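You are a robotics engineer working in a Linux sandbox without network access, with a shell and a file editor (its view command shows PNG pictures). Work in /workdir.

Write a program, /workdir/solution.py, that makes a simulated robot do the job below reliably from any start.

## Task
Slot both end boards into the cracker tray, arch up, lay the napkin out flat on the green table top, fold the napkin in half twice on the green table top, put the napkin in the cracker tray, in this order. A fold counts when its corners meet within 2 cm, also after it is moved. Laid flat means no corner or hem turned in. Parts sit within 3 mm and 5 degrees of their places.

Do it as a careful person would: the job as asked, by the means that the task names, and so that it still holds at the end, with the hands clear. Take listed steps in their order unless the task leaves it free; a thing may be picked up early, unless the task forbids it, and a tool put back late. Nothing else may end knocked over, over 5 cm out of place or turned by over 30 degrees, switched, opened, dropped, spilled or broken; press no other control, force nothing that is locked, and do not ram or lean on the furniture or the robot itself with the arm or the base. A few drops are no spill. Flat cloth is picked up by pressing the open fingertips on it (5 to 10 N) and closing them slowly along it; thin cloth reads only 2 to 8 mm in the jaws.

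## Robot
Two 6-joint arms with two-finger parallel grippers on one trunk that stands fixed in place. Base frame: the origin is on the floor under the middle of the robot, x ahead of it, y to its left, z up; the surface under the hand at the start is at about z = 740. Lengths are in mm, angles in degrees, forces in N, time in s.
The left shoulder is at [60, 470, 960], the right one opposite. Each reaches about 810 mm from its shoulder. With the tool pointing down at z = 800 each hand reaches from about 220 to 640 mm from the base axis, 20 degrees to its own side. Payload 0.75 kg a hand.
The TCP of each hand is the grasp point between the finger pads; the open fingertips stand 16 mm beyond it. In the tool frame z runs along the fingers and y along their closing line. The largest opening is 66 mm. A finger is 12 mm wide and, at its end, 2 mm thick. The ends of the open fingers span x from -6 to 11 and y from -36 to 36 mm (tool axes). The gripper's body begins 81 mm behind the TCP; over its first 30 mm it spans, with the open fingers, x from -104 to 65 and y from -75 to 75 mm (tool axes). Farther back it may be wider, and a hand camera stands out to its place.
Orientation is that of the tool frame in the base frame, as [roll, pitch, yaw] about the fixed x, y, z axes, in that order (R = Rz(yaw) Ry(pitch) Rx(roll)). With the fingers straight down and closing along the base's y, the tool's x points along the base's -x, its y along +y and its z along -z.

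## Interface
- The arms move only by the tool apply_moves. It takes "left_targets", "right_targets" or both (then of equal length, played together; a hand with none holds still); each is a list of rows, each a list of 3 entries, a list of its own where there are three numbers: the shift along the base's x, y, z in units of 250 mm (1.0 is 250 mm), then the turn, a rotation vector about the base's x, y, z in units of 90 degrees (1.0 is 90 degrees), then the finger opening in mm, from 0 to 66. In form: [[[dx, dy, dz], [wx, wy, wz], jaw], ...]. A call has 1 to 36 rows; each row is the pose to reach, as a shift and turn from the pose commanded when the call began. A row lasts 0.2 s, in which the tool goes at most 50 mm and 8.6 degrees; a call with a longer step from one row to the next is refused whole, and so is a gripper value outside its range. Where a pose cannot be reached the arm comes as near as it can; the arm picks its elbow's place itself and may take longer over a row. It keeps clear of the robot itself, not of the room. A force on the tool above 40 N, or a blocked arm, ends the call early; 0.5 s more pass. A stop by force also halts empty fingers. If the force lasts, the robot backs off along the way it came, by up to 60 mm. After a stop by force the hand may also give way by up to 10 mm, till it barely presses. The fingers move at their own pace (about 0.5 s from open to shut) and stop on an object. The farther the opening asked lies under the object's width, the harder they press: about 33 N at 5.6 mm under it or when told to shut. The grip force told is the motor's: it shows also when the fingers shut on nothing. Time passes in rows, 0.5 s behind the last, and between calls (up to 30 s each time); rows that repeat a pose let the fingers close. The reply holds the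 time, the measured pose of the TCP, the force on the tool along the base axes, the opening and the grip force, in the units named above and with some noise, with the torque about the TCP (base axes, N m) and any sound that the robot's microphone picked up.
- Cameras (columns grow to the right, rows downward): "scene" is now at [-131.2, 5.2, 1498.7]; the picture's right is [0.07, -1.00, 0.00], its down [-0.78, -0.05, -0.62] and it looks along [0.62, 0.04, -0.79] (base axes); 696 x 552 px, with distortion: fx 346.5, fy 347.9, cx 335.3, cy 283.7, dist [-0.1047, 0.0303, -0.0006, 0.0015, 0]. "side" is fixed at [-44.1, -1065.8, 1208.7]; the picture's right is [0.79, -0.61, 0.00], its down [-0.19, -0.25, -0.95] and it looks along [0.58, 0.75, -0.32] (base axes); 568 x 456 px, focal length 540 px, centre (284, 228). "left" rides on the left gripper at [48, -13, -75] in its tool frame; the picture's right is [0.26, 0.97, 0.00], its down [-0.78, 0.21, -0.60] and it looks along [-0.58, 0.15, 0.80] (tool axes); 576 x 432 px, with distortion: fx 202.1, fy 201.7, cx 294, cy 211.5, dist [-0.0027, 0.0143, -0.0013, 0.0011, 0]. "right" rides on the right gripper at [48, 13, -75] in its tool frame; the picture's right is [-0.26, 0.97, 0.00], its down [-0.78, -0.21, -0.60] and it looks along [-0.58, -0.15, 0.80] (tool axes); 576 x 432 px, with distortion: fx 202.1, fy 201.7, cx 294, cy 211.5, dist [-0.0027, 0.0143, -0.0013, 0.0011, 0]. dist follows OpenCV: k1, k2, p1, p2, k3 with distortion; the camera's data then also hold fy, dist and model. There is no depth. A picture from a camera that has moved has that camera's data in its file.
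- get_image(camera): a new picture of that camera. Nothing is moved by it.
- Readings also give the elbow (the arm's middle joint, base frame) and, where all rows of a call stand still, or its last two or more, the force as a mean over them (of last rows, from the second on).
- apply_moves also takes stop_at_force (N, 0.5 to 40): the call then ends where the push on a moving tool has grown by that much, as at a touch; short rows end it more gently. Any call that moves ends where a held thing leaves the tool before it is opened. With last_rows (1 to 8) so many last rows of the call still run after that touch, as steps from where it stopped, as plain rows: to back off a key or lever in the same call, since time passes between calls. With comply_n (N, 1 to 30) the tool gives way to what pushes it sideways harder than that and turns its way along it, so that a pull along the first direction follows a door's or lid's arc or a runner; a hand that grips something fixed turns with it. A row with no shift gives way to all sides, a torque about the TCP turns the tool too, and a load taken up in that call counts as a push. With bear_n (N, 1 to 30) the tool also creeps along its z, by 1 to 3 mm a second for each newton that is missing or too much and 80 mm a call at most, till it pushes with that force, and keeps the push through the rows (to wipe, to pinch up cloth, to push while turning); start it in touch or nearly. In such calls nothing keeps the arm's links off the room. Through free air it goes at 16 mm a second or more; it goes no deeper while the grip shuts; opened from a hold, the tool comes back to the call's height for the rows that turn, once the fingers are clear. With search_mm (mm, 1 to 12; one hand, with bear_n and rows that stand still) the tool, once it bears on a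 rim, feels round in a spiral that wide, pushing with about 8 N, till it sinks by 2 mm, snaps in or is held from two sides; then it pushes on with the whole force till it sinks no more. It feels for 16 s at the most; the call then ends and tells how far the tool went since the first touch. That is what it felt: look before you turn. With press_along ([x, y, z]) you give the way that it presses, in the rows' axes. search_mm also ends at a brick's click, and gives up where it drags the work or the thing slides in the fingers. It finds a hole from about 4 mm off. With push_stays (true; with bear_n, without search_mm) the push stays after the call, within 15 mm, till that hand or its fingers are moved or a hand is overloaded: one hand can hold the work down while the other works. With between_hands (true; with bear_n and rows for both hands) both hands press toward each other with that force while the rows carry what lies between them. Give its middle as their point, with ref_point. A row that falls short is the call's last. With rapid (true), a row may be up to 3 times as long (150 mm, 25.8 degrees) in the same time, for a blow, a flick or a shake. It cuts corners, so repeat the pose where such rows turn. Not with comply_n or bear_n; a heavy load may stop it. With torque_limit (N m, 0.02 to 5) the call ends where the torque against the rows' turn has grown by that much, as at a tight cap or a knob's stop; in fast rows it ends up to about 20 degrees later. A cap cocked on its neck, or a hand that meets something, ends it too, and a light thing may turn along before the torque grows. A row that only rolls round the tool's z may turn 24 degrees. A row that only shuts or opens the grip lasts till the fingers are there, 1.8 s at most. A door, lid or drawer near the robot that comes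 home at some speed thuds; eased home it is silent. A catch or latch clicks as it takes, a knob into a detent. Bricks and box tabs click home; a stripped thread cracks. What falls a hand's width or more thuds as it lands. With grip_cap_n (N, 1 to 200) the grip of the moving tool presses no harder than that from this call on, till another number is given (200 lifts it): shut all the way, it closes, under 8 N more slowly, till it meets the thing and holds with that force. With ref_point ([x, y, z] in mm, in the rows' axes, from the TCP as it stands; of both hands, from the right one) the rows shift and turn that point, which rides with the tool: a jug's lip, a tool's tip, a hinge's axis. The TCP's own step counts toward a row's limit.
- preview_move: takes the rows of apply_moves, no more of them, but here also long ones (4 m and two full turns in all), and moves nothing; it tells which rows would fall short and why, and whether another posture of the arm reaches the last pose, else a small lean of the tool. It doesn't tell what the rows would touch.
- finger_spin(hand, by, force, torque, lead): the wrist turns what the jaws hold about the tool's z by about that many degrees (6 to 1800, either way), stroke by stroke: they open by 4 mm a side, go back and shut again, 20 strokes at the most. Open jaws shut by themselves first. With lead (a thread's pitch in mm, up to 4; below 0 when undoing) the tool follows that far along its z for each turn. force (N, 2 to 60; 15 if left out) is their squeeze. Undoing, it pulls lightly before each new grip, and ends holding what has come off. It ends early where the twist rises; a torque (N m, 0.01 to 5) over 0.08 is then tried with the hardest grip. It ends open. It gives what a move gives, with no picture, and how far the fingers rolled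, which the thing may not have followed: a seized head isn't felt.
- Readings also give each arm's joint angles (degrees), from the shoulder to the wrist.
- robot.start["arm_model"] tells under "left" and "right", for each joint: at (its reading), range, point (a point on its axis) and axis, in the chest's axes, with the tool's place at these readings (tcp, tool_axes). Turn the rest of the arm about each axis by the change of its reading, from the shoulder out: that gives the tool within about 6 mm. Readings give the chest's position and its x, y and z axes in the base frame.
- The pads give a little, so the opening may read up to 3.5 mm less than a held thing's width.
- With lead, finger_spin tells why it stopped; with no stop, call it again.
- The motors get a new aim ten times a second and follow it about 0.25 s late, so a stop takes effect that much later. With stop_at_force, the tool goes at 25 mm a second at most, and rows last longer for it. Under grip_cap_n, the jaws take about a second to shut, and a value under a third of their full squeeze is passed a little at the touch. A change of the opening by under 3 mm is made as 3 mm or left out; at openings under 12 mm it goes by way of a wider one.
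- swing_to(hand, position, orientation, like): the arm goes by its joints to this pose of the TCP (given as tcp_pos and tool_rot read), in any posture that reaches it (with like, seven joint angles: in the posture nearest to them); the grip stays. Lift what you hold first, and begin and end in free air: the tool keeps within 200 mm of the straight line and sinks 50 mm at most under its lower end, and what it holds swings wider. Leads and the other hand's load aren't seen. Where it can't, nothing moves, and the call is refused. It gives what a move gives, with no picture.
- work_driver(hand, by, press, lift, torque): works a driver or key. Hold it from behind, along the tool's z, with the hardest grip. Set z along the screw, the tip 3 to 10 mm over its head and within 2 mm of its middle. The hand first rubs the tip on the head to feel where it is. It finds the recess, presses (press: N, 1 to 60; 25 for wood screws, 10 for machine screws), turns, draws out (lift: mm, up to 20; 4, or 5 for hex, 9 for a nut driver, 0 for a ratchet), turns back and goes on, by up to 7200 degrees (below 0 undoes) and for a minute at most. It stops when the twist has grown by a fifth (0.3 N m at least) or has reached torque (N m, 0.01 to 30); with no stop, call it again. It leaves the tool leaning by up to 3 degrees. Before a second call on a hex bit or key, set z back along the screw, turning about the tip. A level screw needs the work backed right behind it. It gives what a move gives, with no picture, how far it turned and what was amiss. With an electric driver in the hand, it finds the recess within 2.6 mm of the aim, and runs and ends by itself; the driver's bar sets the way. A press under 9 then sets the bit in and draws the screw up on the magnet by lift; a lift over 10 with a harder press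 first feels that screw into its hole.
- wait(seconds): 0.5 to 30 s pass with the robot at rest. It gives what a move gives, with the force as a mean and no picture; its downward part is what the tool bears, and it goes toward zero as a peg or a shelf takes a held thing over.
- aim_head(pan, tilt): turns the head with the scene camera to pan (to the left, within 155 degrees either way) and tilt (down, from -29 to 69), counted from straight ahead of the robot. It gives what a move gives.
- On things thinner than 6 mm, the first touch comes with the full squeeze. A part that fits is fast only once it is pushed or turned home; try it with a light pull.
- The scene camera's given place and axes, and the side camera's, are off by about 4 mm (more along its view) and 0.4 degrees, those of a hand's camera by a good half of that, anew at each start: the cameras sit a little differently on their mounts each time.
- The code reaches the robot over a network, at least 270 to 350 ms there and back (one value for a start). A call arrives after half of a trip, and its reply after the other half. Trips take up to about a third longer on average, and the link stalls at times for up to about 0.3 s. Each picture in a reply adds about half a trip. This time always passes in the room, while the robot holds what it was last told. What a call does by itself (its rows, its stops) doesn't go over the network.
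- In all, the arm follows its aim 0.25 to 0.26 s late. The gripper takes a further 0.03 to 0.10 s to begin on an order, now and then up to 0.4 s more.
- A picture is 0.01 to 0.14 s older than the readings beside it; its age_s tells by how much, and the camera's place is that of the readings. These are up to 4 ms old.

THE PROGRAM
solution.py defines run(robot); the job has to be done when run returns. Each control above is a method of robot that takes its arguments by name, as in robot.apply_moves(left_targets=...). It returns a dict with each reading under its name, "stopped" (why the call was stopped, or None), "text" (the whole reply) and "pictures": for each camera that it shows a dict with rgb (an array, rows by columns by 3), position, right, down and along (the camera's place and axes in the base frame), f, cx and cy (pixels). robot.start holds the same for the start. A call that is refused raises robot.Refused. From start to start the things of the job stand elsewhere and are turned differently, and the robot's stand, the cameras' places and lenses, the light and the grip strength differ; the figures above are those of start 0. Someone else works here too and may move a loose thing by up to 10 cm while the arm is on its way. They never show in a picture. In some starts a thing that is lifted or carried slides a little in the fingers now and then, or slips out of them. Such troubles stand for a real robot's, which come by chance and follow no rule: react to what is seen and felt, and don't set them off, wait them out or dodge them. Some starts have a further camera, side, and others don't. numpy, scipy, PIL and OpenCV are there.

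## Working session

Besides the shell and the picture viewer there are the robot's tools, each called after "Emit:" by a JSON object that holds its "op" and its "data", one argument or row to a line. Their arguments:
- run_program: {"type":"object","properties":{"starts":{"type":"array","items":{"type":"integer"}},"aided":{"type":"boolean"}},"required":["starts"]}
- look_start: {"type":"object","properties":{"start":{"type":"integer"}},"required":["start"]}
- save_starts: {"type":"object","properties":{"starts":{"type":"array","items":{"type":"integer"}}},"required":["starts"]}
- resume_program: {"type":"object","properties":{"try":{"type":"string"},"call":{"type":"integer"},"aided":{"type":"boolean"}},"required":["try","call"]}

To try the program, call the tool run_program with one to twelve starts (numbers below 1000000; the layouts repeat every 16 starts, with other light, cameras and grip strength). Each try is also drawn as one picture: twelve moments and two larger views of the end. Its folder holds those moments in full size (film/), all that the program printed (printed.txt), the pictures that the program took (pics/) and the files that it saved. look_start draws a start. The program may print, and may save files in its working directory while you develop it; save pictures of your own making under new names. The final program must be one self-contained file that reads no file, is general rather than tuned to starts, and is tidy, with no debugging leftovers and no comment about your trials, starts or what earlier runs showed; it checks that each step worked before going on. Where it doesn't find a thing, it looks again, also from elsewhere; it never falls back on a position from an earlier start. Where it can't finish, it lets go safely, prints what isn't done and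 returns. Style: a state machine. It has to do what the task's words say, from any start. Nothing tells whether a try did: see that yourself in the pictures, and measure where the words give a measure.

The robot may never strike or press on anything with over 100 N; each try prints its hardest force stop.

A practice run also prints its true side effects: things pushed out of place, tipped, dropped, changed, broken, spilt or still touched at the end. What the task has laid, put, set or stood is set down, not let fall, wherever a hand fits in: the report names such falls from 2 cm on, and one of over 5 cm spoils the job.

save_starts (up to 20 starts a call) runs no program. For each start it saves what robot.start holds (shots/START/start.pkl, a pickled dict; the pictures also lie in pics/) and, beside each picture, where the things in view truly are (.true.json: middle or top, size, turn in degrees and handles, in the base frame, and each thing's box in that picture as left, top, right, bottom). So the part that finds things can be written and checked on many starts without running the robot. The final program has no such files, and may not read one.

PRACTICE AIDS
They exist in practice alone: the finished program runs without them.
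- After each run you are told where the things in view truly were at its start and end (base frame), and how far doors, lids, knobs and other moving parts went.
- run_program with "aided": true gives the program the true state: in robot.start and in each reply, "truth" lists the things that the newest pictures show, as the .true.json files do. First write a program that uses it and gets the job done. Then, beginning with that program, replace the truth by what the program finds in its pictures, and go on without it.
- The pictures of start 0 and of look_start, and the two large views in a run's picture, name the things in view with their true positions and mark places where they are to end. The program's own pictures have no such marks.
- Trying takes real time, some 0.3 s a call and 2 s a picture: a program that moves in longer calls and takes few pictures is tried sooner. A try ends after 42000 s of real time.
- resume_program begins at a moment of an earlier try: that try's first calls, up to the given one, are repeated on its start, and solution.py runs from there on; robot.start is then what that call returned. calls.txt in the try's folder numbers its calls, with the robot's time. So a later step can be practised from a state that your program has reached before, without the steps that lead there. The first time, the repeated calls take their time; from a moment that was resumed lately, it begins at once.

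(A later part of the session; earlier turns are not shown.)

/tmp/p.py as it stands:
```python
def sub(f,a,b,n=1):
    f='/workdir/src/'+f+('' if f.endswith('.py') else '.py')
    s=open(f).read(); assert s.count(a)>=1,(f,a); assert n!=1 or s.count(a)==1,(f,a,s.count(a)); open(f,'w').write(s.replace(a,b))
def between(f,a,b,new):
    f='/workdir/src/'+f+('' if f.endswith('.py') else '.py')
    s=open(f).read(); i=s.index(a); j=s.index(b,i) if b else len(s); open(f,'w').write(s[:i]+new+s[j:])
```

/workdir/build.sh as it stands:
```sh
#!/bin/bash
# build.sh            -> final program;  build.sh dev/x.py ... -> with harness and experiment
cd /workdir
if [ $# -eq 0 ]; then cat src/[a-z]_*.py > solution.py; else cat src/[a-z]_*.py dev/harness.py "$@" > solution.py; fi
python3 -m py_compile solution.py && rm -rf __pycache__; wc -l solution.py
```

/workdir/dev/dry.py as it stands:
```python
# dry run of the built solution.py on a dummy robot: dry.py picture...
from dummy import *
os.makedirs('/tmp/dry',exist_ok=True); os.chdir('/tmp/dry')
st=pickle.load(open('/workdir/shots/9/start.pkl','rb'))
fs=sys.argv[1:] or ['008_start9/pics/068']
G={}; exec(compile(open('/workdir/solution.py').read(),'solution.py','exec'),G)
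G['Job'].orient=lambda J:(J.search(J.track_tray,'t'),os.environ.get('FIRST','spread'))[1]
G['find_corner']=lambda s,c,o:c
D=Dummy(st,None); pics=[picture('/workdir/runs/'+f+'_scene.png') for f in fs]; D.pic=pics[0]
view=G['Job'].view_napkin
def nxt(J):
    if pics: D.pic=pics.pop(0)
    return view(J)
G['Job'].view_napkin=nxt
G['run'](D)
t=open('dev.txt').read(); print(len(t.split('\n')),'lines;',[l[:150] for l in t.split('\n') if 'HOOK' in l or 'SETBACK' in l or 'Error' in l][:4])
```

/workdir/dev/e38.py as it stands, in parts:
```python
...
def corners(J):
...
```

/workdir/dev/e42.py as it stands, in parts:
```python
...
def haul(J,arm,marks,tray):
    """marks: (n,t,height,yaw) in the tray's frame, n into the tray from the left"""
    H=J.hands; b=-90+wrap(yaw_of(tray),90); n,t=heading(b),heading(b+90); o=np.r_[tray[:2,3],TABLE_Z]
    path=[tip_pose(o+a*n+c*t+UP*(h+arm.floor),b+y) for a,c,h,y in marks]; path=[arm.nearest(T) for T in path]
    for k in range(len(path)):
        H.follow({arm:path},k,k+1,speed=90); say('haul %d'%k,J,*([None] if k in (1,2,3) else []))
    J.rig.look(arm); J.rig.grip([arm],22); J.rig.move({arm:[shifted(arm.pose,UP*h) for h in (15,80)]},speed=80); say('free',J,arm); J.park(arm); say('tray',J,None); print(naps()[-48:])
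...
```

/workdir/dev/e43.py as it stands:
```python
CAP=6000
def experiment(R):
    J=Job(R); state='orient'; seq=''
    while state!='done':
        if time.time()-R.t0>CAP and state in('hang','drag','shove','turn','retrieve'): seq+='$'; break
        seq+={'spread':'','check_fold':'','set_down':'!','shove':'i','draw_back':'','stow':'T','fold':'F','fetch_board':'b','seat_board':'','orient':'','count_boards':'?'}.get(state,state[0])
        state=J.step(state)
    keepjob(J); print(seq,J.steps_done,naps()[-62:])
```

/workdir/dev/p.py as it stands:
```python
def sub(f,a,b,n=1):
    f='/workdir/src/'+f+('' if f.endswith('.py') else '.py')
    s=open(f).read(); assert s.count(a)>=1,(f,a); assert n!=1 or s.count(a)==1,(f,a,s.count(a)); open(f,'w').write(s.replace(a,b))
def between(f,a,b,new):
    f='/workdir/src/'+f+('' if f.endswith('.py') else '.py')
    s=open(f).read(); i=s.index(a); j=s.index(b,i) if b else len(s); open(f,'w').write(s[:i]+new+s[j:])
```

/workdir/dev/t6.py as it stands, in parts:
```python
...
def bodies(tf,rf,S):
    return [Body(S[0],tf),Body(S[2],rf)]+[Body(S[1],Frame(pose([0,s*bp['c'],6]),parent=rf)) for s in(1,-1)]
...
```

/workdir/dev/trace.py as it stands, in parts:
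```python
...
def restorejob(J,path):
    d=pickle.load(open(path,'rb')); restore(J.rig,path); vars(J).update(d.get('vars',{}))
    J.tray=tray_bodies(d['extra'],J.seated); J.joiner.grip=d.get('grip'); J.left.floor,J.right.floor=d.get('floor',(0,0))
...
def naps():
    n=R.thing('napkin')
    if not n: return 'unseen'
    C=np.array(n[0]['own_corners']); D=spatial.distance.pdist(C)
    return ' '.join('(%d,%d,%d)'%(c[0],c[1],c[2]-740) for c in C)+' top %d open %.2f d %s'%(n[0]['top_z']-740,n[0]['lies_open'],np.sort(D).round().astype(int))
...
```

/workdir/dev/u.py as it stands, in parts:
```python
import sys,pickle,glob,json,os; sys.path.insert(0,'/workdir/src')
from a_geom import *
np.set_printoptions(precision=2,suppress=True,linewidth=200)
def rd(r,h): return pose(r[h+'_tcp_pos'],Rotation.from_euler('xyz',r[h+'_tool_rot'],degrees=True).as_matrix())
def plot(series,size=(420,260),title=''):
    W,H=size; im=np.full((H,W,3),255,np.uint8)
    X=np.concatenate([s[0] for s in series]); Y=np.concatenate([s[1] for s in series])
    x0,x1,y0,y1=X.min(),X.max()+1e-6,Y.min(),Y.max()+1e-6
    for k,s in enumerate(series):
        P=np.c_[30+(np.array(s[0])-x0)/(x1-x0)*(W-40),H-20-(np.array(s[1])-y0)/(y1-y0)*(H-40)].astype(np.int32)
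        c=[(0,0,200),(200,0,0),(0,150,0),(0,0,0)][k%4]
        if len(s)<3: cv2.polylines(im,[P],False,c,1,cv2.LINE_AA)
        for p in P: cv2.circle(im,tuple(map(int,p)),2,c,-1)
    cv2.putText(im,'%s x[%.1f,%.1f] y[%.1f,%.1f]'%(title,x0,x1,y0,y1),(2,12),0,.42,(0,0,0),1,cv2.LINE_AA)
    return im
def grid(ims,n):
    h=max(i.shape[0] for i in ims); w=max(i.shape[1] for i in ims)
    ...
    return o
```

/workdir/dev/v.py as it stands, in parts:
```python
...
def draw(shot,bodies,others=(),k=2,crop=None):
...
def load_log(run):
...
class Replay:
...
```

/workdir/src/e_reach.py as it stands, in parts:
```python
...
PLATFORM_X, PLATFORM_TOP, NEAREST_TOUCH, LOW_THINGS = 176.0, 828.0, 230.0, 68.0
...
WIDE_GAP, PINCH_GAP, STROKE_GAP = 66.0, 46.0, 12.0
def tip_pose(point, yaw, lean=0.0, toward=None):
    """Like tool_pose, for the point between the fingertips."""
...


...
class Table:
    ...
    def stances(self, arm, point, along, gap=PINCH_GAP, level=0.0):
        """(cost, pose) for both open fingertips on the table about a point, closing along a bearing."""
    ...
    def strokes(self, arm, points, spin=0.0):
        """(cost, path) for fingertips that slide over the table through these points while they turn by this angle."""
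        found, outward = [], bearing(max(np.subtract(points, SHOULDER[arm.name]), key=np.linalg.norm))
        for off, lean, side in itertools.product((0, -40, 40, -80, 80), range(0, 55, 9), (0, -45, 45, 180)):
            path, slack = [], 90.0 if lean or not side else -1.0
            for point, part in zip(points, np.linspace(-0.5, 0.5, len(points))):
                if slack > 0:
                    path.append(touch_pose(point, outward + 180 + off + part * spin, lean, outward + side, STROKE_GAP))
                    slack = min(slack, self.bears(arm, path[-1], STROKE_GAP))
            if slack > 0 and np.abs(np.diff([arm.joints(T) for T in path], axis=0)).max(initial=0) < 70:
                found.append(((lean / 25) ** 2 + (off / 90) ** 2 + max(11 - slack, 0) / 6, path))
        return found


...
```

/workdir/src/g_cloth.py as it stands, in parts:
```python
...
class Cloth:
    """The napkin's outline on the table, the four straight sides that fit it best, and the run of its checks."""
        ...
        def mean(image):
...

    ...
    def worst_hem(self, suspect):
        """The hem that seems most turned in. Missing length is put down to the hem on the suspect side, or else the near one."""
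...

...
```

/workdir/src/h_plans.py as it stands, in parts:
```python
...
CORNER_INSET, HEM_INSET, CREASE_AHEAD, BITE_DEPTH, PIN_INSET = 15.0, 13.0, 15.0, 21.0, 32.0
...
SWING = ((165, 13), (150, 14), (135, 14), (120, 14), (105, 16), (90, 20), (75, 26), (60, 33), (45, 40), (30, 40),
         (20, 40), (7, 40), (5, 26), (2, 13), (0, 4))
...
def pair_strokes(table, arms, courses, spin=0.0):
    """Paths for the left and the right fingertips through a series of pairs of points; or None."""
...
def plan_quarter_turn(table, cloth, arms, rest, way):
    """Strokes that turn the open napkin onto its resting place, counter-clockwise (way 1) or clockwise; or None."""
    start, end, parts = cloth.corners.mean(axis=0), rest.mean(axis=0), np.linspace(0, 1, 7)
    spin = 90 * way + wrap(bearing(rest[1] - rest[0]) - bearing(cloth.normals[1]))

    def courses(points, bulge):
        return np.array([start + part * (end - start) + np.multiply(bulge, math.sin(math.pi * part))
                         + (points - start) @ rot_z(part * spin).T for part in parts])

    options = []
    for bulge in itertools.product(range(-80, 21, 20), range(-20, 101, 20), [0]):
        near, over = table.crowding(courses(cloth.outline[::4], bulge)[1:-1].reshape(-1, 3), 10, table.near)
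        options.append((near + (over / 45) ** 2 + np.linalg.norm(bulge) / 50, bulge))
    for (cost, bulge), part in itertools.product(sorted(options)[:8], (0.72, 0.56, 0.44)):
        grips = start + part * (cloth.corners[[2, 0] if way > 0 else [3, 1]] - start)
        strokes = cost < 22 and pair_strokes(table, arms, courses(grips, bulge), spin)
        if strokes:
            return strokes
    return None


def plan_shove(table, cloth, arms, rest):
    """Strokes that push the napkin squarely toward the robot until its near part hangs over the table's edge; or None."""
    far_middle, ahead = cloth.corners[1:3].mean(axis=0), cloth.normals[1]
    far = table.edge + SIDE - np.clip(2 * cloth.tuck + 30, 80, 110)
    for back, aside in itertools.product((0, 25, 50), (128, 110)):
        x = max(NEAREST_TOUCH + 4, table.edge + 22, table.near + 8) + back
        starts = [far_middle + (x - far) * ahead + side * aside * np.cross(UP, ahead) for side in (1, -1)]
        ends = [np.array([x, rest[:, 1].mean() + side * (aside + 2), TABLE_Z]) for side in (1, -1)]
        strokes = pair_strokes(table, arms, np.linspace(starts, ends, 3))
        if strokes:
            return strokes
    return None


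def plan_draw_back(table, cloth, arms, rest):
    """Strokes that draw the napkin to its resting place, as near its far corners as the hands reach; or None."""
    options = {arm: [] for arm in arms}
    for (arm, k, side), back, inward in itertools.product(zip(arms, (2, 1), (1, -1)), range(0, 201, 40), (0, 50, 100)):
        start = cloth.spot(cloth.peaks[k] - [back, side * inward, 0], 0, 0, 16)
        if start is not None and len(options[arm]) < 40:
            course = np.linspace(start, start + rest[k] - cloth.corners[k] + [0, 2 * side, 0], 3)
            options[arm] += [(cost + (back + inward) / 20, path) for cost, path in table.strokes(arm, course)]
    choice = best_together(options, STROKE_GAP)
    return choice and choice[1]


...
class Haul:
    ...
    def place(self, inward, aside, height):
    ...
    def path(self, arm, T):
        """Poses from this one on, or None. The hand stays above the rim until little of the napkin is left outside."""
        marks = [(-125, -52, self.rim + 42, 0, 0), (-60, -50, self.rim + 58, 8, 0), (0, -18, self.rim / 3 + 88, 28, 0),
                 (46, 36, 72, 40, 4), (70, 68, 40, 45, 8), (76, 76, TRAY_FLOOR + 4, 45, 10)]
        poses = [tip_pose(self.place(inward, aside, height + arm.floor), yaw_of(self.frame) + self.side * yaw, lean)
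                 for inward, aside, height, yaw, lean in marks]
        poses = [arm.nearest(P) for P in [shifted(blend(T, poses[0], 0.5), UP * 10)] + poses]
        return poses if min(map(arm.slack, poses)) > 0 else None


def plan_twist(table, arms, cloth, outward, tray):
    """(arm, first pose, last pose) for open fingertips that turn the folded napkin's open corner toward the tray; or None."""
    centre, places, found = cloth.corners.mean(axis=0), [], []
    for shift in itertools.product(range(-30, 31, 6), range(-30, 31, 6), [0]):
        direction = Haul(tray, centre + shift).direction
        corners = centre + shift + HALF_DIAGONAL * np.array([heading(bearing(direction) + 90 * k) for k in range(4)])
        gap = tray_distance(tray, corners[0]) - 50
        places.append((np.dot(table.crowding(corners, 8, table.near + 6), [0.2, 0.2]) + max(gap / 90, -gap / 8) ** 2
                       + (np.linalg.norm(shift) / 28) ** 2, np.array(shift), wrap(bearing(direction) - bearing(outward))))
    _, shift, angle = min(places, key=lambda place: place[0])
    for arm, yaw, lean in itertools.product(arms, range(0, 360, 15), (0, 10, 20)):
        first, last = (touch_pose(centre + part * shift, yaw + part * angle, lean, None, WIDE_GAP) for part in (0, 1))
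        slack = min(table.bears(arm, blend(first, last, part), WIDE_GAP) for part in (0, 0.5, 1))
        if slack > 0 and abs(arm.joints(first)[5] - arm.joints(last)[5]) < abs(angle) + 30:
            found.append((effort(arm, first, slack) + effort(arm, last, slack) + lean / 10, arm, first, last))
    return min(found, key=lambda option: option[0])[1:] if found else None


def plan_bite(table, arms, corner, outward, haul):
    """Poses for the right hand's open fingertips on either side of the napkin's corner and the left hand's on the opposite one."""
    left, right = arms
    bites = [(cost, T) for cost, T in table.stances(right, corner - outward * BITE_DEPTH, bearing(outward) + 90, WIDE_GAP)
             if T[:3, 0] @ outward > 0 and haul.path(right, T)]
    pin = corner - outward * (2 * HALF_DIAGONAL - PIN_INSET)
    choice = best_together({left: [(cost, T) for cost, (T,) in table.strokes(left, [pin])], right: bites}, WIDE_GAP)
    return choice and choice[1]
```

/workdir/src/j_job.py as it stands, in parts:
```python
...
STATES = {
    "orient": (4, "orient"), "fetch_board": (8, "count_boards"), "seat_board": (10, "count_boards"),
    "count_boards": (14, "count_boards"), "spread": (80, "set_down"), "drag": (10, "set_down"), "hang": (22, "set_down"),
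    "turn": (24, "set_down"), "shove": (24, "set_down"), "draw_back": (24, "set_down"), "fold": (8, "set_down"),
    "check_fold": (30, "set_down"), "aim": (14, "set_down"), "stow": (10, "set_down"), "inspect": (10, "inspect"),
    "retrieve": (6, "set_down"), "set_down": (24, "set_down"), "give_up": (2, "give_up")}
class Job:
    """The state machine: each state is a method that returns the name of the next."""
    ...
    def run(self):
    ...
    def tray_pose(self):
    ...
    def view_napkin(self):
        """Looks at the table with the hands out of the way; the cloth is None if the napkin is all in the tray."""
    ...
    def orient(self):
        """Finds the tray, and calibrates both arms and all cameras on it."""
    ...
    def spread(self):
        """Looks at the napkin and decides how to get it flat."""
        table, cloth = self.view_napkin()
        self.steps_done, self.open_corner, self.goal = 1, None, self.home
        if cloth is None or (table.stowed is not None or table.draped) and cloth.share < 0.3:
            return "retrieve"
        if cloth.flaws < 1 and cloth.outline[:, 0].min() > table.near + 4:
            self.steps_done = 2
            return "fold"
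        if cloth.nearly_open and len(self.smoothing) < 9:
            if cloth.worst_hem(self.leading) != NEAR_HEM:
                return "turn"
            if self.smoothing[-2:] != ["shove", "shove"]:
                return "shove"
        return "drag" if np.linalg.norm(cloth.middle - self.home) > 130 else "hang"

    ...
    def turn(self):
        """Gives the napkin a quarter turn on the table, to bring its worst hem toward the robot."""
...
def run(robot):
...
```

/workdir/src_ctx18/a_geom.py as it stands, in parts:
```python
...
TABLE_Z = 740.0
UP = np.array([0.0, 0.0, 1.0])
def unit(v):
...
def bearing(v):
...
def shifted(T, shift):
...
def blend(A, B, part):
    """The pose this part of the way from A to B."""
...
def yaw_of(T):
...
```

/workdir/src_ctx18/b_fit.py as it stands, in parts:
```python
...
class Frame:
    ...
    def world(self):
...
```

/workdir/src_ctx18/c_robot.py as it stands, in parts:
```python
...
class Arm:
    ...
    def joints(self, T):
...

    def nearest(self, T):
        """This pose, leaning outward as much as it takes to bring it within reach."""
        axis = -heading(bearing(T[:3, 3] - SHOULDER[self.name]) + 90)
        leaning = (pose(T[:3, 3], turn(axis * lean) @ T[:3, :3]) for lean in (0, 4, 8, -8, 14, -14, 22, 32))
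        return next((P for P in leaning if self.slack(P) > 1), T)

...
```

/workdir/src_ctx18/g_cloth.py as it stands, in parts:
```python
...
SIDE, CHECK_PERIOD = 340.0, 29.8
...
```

```bash
cd /workdir/dev; cat > /tmp/ed6.py <<'E'
import sys; sys.path.insert(0,'/workdir/dev')
from p import *
between('h_plans','        poses = [tip_pose(self.place(inward','def plan_twist','''        ahead, about = yaw_of(self.frame), 180 * (T[:3, 0] @ self.direction < 0)
        poses = [tip_pose(self.place(inward, aside, height + arm.floor), ahead + about + self.side * yaw, lean, ahead + self.side * yaw)
                 for inward, aside, height, yaw, lean in marks]
        poses = [arm.nearest(P) for P in [shifted(blend(T, poses[0], 0.5), UP * 10)] + poses]
        return poses if min(map(arm.slack, poses)) > 0 and arm.follows([T] + poses) else None


''')
sub('h_plans','''    bites = [(cost, T) for cost, T in table.stances(right, corner - outward * BITE_DEPTH, bearing(outward) + 90, WIDE_GAP)
             if T[:3, 0] @ outward > 0 and haul.path(right, T)]''','''    stances = table.stances(right, corner - outward * BITE_DEPTH, bearing(outward) + 90, WIDE_GAP)
    bites = [(cost + 4 * (T[:3, 0] @ outward < 0), T) for cost, T in stances if haul.path(right, T)]''')
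sub('e_reach','if slack > 0 and np.abs(np.diff([arm.joints(T) for T in path], axis=0)).max(initial=0) < 70:','if slack > 0 and arm.follows(path):')
sub('c_robot','''    def nearest(self, T):''','''    def follows(self, path):
        """Whether no joint has to swing round between these poses."""
        return np.abs(np.diff([self.joints(T) for T in path], axis=0)).max(initial=0) < 75

    def nearest(self, T):''')
E
python3 /tmp/ed6.py; python3 t71.py 33 1 32 47 10 4| cut -c1-200; cd ..; cat > dev/e46.py <<'E'
def experiment(R):
    J=Job(R); restorejob(J,'/workdir/runs/026_start0/state_59.pkl'); J.visits=dict.fromkeys(STATES,0); J.setbacks=dict.fromkeys(STATES,0); J.smoothing=[]; J.view_napkin()
    for hem in (RIGHT_HEM,LEFT_HEM):
        Cloth.worst_hem=lambda c,l:hem
        print(J.turn()); J.view_napkin(); print(naps()[-52:],'%.1f'%J.cloth.flaws)
E
./build.sh dev/trace.py dev/e43.py; cd dev; python3 dry.py 026_start0/pics/034 026_start0/pics/047 063_start0/pics/034 063_start0/pics/034 026_start0/pics/058 026_start11/pics/090 061_start43/pics/184 060_start0/pics/154 060_start0/pics/165 060_start0/pics/193 2>&1 | tail; ls ../runs/063_start0/pics ../runs/061_start43/pics | grep scene | tr '\n' ' '
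```

```text
33 near 298 edge 306 home [460. 158.] rest [16. 12.] yaw 0 draped False (1s) turn False False
  shove l[405 286]>[328 300] l0 r[408  34]>[331  44] l18 back l[543 323]>[636 323] l27 r[387  15]>[480  11] l27 (2s) bite [0, 20]
1 near 302 edge 310 home [480. 158.] rest [ 8. 12.] yaw 0 draped False (1s) turn False False
  shove l[425 286]>[332 300] l0 r[428  34]>[335  44] l18 back l[549 328]>[650 328] l18 r[391  15]>[492  11] l27 (6s) bite [0, 25]
32 near 248 edge 256 home [430.  50.] rest [16.  0.] yaw 0 draped False (2s) turn True True
  shove l[375 178]>[278 180] l0 r[375 -78]>[278 -80] l0 back l[494 207]>[607 207] l18 r[ 494 -102]>[ 607 -106] l27 (1s) bite [9, 15]
47 near 228 edge 204 home [420. 146.] rest [16.  0.] yaw -6 draped False (2s) turn True True
  shove l[400 274]>[261 276] l0 r[393  22]>[255  20] l18 back l[445 309]>[617 290] l18 r[321  45]>[457  23] l27 (1s) bite [0, 20]
10 near 224 edge 204 home [400. 158.] rest [24.  0.] yaw 0 draped False (2s) turn True True
  shove l[348 288]>[230 290] l27 r[355  36]>[237  34] l45 back l[439 317]>[581 317] l0 r[400  10]>[542   6] l27 (1s) bite [18, 10]
4 near 226 edge 205 home [410. 122.] rest [ 8. 24.] yaw 0 draped False (1s) turn True True
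  shove l[387 250]>[259 276] l0 r[385   2]>[257  24] l9 back l[439 305]>[575 305] l0 r[403  -6]>[538 -10] l27 (1s) bite [0, 20]
2556 solution.py
Traceback (most recent call last):
  File "/workdir/dev/dry.py", line 9, in <module>
    D=Dummy(st,None); pics=[picture('/workdir/runs/'+f+'_scene.png') for f in fs]; D.pic=pics[0]
                            ~~~~~~~^^^^^^^^^^^^^^^^^^^^^^^^^^^^^^^^^
  File "/workdir/dev/dummy.py", line 31, in picture
    p=json.load(open(f[:-4]+'.json')); p['rgb']=cv2.imread(f)[:,:,::-1].copy(); return p
                ~~~~^^^^^^^^^^^^^^^^
FileNotFoundError: [Errno 2] No such file or directory: '/workdir/runs/063_start0/pics/034_scene.json'
000_scene.json 000_scene.png 004_scene.json 004_scene.png 021_scene.json 021_scene.png 022_scene.json 022_scene.png 026_scene.json 026_scene.png 036_scene.json 036_scene.png 045_scene.json 045_scene.png 050_scene.json 050_scene.png 054_scene.json 054_scene.png 062_scene.json 062_scene.png 071_scene.json 071_scene.png 076_scene.json 076_scene.png 087_scene.json 087_scene.png 100_scene.json 100_scene.png 110_scene.json 110_scene.png 119_scene.json 119_scene.png 128_scene.json 128_scene.png 137_scene.json 137_scene.png 146_scene.json 146_scene.png 155_scene.json 155_scene.png 164_scene.json 164_scene.png 173_scene.json 173_scene.png 182_scene.json 182_scene.png 201_scene.json 201_scene.png 211_scene.json 211_scene.png 221_scene.json 221_scene.png 227_scene.json 227_scene.png 082_scene.json 082_scene.png 083_scene.json 083_scene.png 093_scene.json 093_scene.png 102_scene.json 102_scene.png 111_scene.json 111_scene.png 120_scene.json 120_scene.png 
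```

```bash
cd /workdir/dev; python3 dry.py 026_start0/pics/034 026_start0/pics/047 063_start0/pics/102 063_start0/pics/111 061_start43/pics/119 061_start35/pics/100 063_start0/pics/083 060_start0/pics/154 060_start0/pics/165 060_start0/pics/193 2>&1 | tail -5; grep -E "=====|cloth|stroke|bite" /tmp/dry/dev.txt | cut -c1-170 | head -60
```

```text
                            ~~~~~~~^^^^^^^^^^^^^^^^^^^^^^^^^^^^^^^^^
  File "/workdir/dev/dummy.py", line 31, in picture
    p=json.load(open(f[:-4]+'.json')); p['rgb']=cv2.imread(f)[:,:,::-1].copy(); return p
                ~~~~^^^^^^^^^^^^^^^^
FileNotFoundError: [Errno 2] No such file or directory: '/workdir/runs/061_start35/pics/100_scene.json'
[2 t4 r1]    cloth [[261, -151], [595, -150], [608, 181], [263, 190]] len [334. 332. 346. 341.] blunt [ 2. 45.  1.  1.] rag [33. 24.  3.  3.] area 0.96 skew 4 flaws 4.5
[2 t4 r1] ===== hang
[18 t40 r3]    cloth [[261, -151], [595, -150], [608, 181], [263, 190]] len [334. 332. 346. 341.] blunt [ 2. 45.  1.  1.] rag [33. 24.  3.  3.] area 0.96 skew 4 flaws 4.5
[18 t40 r3] stroke l [332. 145.] yaw 130 lean 0 by [-64.   0.] r [ 332. -106.] yaw -127 lean 0 by [-64.   0.]
[26 t55 r4]    cloth [[261, -151], [595, -150], [608, 181], [263, 190]] len [334. 332. 346. 341.] blunt [ 2. 45.  1.  1.] rag [33. 24.  3.  3.] area 0.96 skew 4 flaws 4.5
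[26 t55 r4] stroke l [596. 166.] yaw 151 lean 27 by [18.  0.] r [589. -84.] yaw -145 lean 36 by [18.  0.]
[34 t72 r5]    cloth [[261, -151], [595, -150], [608, 181], [263, 190]] len [334. 332. 346. 341.] blunt [ 2. 45.  1.  1.] rag [33. 24.  3.  3.] area 0.96 skew 4 flaws 4.5
```

```bash
cd /workdir/dev; cat > dryall.sh <<'E'
cd /workdir/dev; python3 dry.py 026_start0/pics/034 026_start0/pics/047 063_start0/pics/102 063_start0/pics/111 061_start43/pics/119 061_start43/pics/128 063_start0/pics/083 060_start0/pics/154 060_start0/pics/165 060_start0/pics/193 2>&1 | tail -5
E
sh dryall.sh; grep -E "=====|cloth|stroke|bite" /tmp/dry/dev.txt | grep -v spread | cut -c1-190 | sed 's/cloth .*len/len/' | head -60
```

```text
hdittFaTi 4 unseen
calls 107 sim 251 real 16
94 lines; []
[3 t4 r1]    len [187. 274. 267. 254.] blunt [39. 15.  9. 11.] rag [42. 14. 48. 21.] area 0.44 skew -11 flaws 15.9
[3 t4 r1] ===== hang
[21 t49 r3]    len [499. 564. 516. 428.] blunt [49. 40. 17. 52.] rag [42. 51. 45. 98.] area 1.96 skew 94 flaws 9.8
[21 t49 r3] ===== drag
[21 t49 r3] stroke l [532.  61.] yaw 139 lean 18 by [-236.  -33.]
[29 t68 r3]    len [287. 350. 301. 336.] blunt [9. 4. 2. 1.] rag [11.  2.  2. 31.] area 0.88 skew -12 flaws 5.9
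[29 t68 r3] ===== shove
[29 t68 r5] stroke l [403. 174.] yaw 139 lean 0 by [-129.    6.] r [409. -82.] yaw -132 lean 0 by [-135.    2.]
[35 t81 r6] ===== draw_back
[37 t85 r6]    len [288. 347. 270. 327.] blunt [10.  6.  2. 17.] rag [ 4.  5.  4. 16.] area 0.80 skew 2 flaws 7.6
[37 t85 r7] stroke l [477. 205.] yaw 154 lean 18 by [130.  -1.] r [ 487. -101.] yaw -146 lean 27 by [112.  -4.]
[45 t104 r7]    len [339. 343. 350. 343.] blunt [ 0. 45.  2.  2.] rag [31. 21.  2.  3.] area 1.00 skew -2 flaws 6.4
[45 t104 r7] ===== turn
[45 t104 r10] stroke l [354. 178.] yaw -166 lean 18 askew by [230.  12.] r [582. -91.] yaw -101 lean 27 askew by [-245.   30.]
[53 t124 r10]    len [340. 341. 349. 347.] blunt [ 1. 43.  2.  2.] rag [32. 18.  2.  4.] area 1.00 skew -4 flaws 6.1
[53 t124 r10] ===== turn
[53 t124 r12] stroke l [345. 173.] yaw -165 lean 9 askew by [243.  24.] r [571. -88.] yaw -101 lean 18 askew by [-232.   44.]
[61 t145 r13]    len [345. 349. 346. 337.] blunt [2. 3. 1. 0.] rag [3. 3. 2. 9.] area 1.02 skew -4 flaws 0.9
[61 t145 r13] ===== fold
[76 t185 r14] ===== check_fold
[78 t191 r14]    len [176. 173. 175. 171.] blunt [4. 2. 3. 1.] rag [1. 3. 2. 3.] area 0.26 skew 15 flaws 19.2
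[78 t191 r14] ===== aim
[85 t205 r15] ===== check_fold
[87 t213 r15]    len [180. 174. 175. 176.] blunt [8. 1. 2. 4.] rag [2. 2. 8. 5.] area 0.27 skew 16 flaws 19.1
[87 t213 r15] ===== stow
[87 t213 r15] bite l [386.  93.] yaw 171 lean 9 askew r [389. -83.] yaw -88 lean 15
[105 t245 r15] ===== inspect
```

```bash
cd /workdir; cp -r src src_ctx19a; ./build.sh dev/trace.py dev/e46.py
```

```text
2553 solution.py
```

Emit:
{"op": "resume_program", "data": {
  "try": "026_start0",
  "call": 59,
  "aided": true
}}

```text
start 0: the program ran to its end; ended at 214 s after 17 calls; force stops 0; side effects: none; picture: runs/064_start0/film.png
truly, at the start (base frame, mm): cracker tray middle [418.0, -350.0, 761.0], turned -8.0 degrees; end board middle [612.0, -293.0, 775.0], turned -100.0 degrees; end board middle [655.0, -301.0, 775.0], turned -100.0 degrees; napkin middle [425.0, 376.0, 759.0], its own corners [[376.0, 390.0, 740.0], [350.0, 308.0, 741.0], [526.0, 376.0, 741.0], [437.0, 501.0, 741.0]], 28% lying open; green table top top [595.0, 40.0, 740.0], turned -90.0 degrees; cracker tray top [418.0, -350.0, 748.0], turned -8.0 degrees; pineapple pulp bundle middle [365.0, -740.0, 763.0], turned -90.0 degrees; small saucer middle [365.0, -740.0, 748.0], turned -90.0 degrees; juice glass middle [345.0, -855.0, 765.0], turned -90.0 degrees; wooden piston middle [400.0, -635.0, 763.0], turned -90.0 degrees; perforated sleeve middle [535.0, -665.0, 775.0], turned -90.0 degrees; juice pan middle [519.0, -815.0, 753.0], turned -90.0 degrees; press frame middle [472.0, -1040.0, 858.0], turned -90.0 degrees
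truly, at the end (base frame, mm): cracker tray middle [418.0, -350.0, 761.0], turned -8.0 degrees; end board middle [612.0, -293.0, 775.0], turned -100.0 degrees; end board middle [655.0, -301.0, 775.0], turned -100.0 degrees; napkin middle [450.0, 38.0, 743.0], its own corners [[299.0, 226.0, 744.0], [271.0, -112.0, 741.0], [617.0, -116.0, 743.0], [640.0, 168.0, 741.0]], 91% lying open; green table top top [595.0, 40.0, 740.0], turned -90.0 degrees; cracker tray top [418.0, -350.0, 748.0], turned -8.0 degrees; wooden piston middle [400.0, -635.0, 763.0], turned -90.0 degrees; pineapple pulp bundle middle [365.0, -740.0, 763.0], turned -90.0 degrees; small saucer middle [365.0, -740.0, 748.0], turned -90.0 degrees; perforated sleeve middle [535.0, -665.0, 775.0], turned -90.0 degrees
spread
-119,1) top 19 open 0.95 d [319 342 343 348 477 479] 3.1
spread
,168,1) top 26 open 0.91 d [285 339 346 346 463 467] 5.9
calls 17 sim 213 real 274
```

```bash
cd /workdir; cut -c1-220 runs/064_start0/dev.txt; cd dev; PX=480 python3 sq.py 064 0 2>&1 | tail -3
```

```text
[1 t161 r4] VIEW (274,216,1) (273,-118,1) (619,-125,5) (621,221,1) top 10 open 0.99 d [334 346 346 347 485 486] stowed False near 248.0
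[1 t161 r4]    cloth [[280, -119], [624, -125], [622, 223], [277, 218]] len [344. 348. 345. 337.] blunt [2. 3. 0. 1.] rag [3. 3. 2. 8.] area 1.02 skew -4 flaws 0.9
[1 t161 r4] ===== turn
[1 t161 r6] stroke l [332. 166.] yaw -165 lean 9 askew by [242.   6.] r [580. -73.] yaw -58 lean 18 askew by [-258.    6.]
[5 t174 r48]   bear 4 l tip [331.9 167.  743.2] tilt -6.2 gap 12.2 r tip [582.1 -72.9 745.3] tilt -18.8 gap 12.2
[7 t181 r127] drawn (620,229,1) (277,211,1) (282,-108,8) (624,-119,1) top 19 open 0.95 d [319 342 343 348 477 479]
[9 t187 r143] VIEW (620,229,1) (277,211,1) (282,-108,8) (624,-119,1) top 19 open 0.95 d [319 342 343 348 477 479] stowed False near 248.0
[9 t187 r143]    cloth [[288, -104], [630, -117], [627, 231], [278, 211]] len [342. 347. 350. 315.] blunt [1. 4. 4. 1.] rag [ 2.  2.  2. 10.] area 0.99 skew -4 flaws 3.1
[9 t187 r143] ===== turn
[9 t187 r146] stroke l [585. 183.] yaw 106 lean 18 askew by [-259.   -7.] r [336. -52.] yaw -146 lean 18 askew by [228. -17.]
[13 t200 r193]   bear 4 l tip [584.9 184.6 744.8] tilt 18.1 gap 12.0 r tip [334.7 -51.6 744.4] tilt 1.7 gap 12.3
[15 t206 r258] drawn (299,226,4) (271,-112,1) (617,-116,3) (640,168,1) top 26 open 0.91 d [285 339 346 346 463 467]
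[17 t213 r274] VIEW (299,226,4) (271,-112,1) (617,-116,3) (640,168,1) top 26 open 0.91 d [285 339 346 346 463 467] stowed False near 248.0
[17 t213 r274]    cloth [[270, -113], [618, -116], [635, 170], [294, 229]] len [348. 287. 346. 343.] blunt [6. 2. 3. 9.] rag [ 2. 20.  4.  5.] area 0.94 skew -12 flaws 5.9
```

View /workdir/v/a.png

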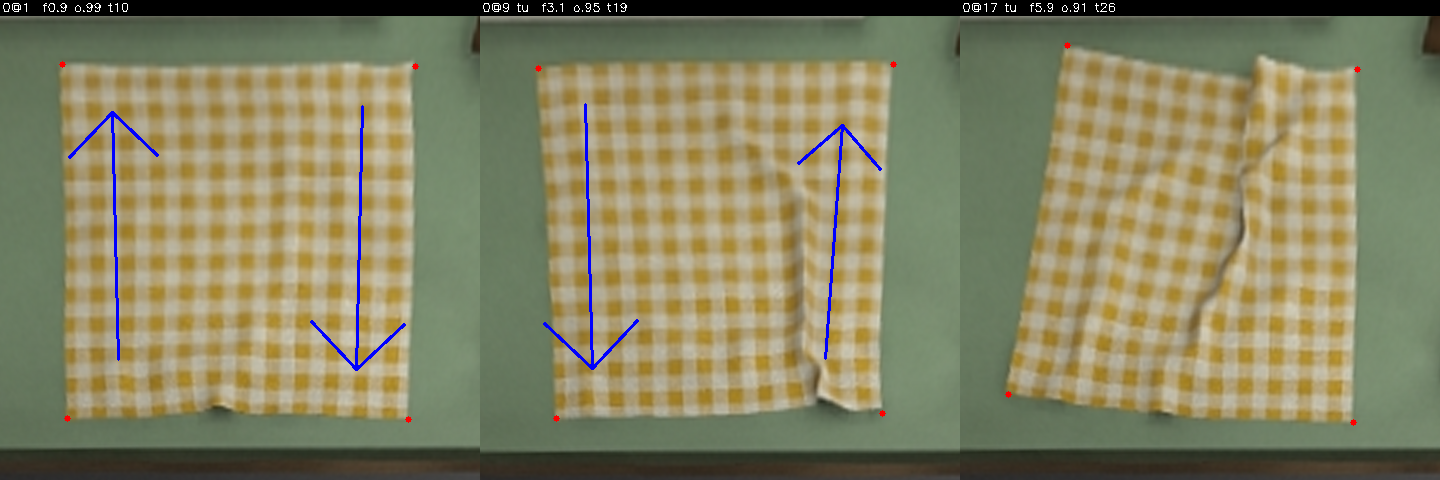

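```bash
cd /workdir/dev; export PX=250; O=/tmp/a1.png python3 sq.py 061 38 115 240;  O=/tmp/a2.png python3 sq.py 061 41 125 190; O=/tmp/a3.png python3 sq.py 061 45 105 196; python3 -c "
import cv2,numpy as np
a=[cv2.imread('/tmp/a%d.png'%k) for k in(1,2,3)]; cv2.imwrite('/workdir/v/a.png',np.vstack(a)); print([x.shape for x in a])"
```

```text
[(500, 1500, 3), (250, 1500, 3), (500, 1500, 3)]
```

View /workdir/v/a.png

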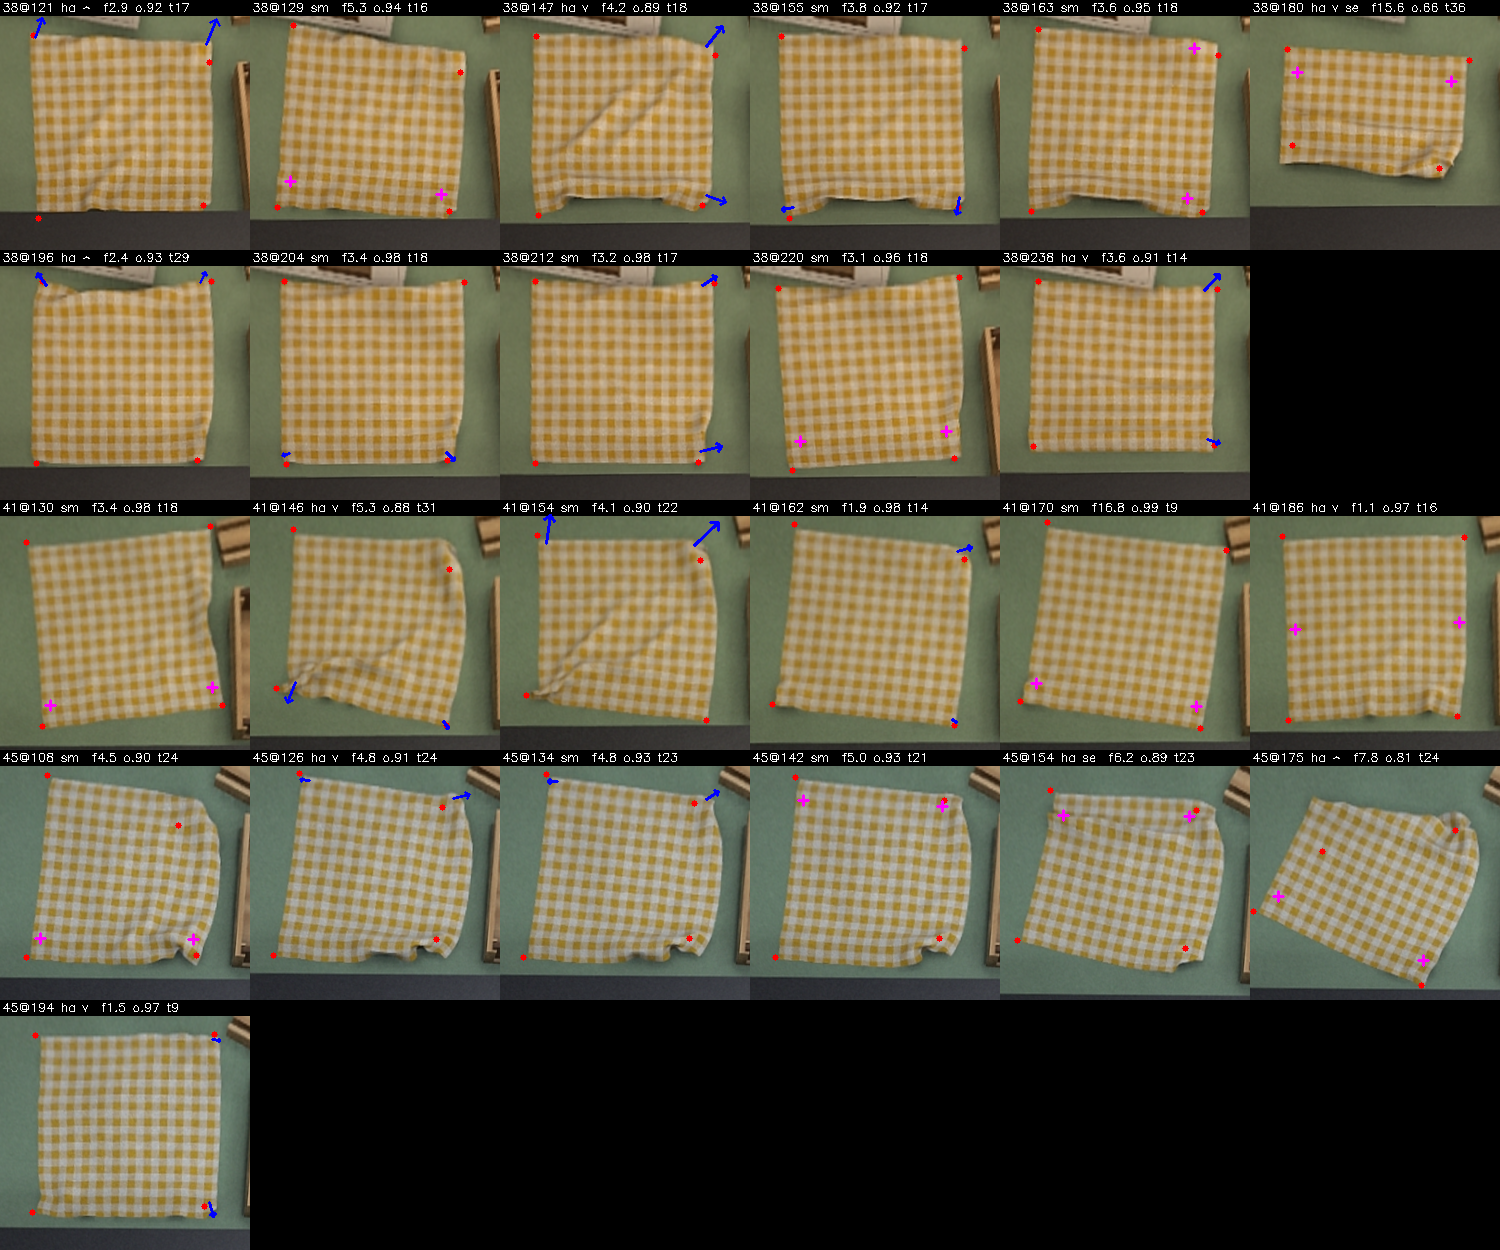

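```bash
cd /workdir/dev
cat > /tmp/ed7.py <<'E'
import sys; sys.path.insert(0,'/workdir/dev')
from p import *
between('h_plans','def plan_shove','def plan_draw_back','''def plan_shove(table, cloth, arms, rest):
    """Strokes that stretch the napkin sideways and push it toward the robot until its near part hangs over the edge; or None."""
    far = table.edge + SIDE - np.clip(2 * cloth.tuck + 30, 80, 110)
    sides = np.array([unit(cloth.corners[3] - cloth.corners[2]), unit(cloth.corners[0] - cloth.corners[1])])
    for back, inset in itertools.product((0, 25, 50), (42, 60)):
        x = max(NEAREST_TOUCH + 4, table.edge + 22, table.near + 8) + back
        starts = cloth.corners[[2, 1]] + (far - x) * sides + np.outer([inset, -inset], cloth.normals[RIGHT_HEM])
        ends = [[x, rest[:, 1].mean() + side * (SIDE / 2 + 5 - inset), TABLE_Z] for side in (1, -1)]
        strokes = pair_strokes(table, arms, np.linspace(starts, ends, 3))
        if strokes:
            return strokes
    return None


''')
sub('h_plans','bearing(cloth.normals[1]))','bearing(cloth.normals[FAR_HEM]))')
sub('h_plans','(0.72, 0.56, 0.44)','(0.8, 0.68, 0.56, 0.44)')
sub('j_job','''            if cloth.worst_hem(self.leading) != NEAR_HEM:
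                return "turn"''','''            if cloth.worst_hem(self.leading) != NEAR_HEM and self.smoothing[-1:] != ["turn"]:
                return "turn"''')
E
python3 /tmp/ed7.py; cut -c1-200 ../runs/061_start42/dev.txt | head -20; cat > t74.py <<'E'
from v import *
import sys
L=load_log('061_start42'); R=Replay(L,0); J=Job(R); ims=[]
f0=fit
def spy(shots,bodies,*a,**k):
    r=f0(shots,bodies,*a,**k)
    if len(shots)>3:
        print('scores',r.round(2),bodies[0].frame.world[:3,3].round(1),round(yaw_of(bodies[0].frame.world),1))
        if not ims: ims.extend(cv2.resize(draw(s,bodies,k=1),(500,380)) for s in shots)
    return r
fit=spy
for i in range(3):
    try: print(J.orient())
    except Setback as e: print(e, J.tray_pose[:3,3],yaw_of(J.tray_pose))
print([ (t['centre'],t['yaw']) for t in L[0][2]['truth'] if t['name']=='cracker tray' and 'centre' in t])
ims+=[ims[0]*0]*(-len(ims)%3); cv2.imwrite('/workdir/v/a.png',np.vstack([np.hstack(ims[k:k+3]) for k in range(0,len(ims),3)]))
E
python3 t74.py
```

```text
[0 t0 r0] ===== orient
[16 t35 r121] SETBACK in calibrate the views of the tray do not agree
[16 t35 r121] SETBACK in orient the views of the tray do not agree
[16 t35 r121] ===== orient
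[31 t67 r214] SETBACK in calibrate the views of the tray do not agree
[31 t67 r214] SETBACK in orient the views of the tray do not agree
[31 t67 r214] ===== orient
[46 t99 r303] SETBACK in calibrate the views of the tray do not agree
[46 t99 r303] SETBACK in orient the views of the tray do not agree
[46 t99 r303] ===== give_up
the views of the tray do not agree [ 349.25 -331.71  740.  ] 86.23976441189579
the views of the tray do not agree [ 350.63 -331.    740.  ] 86.3172385486127
the views of the tray do not agree [ 350.94 -330.69  740.  ] 86.28209684183246
[([358.0, -330.0, 761.0], -94.0)]Traceback (most recent call last):
  File "/workdir/dev/t74.py", line 16, in <module>
    ims+=[ims[0]*0]*(-len(ims)%3); cv2.imwrite('/workdir/v/a.png',np.vstack([np.hstack(ims[k:k+3]) for k in range(0,len(ims),3)]))
          ~~~^^^
IndexError: list index out of range
```

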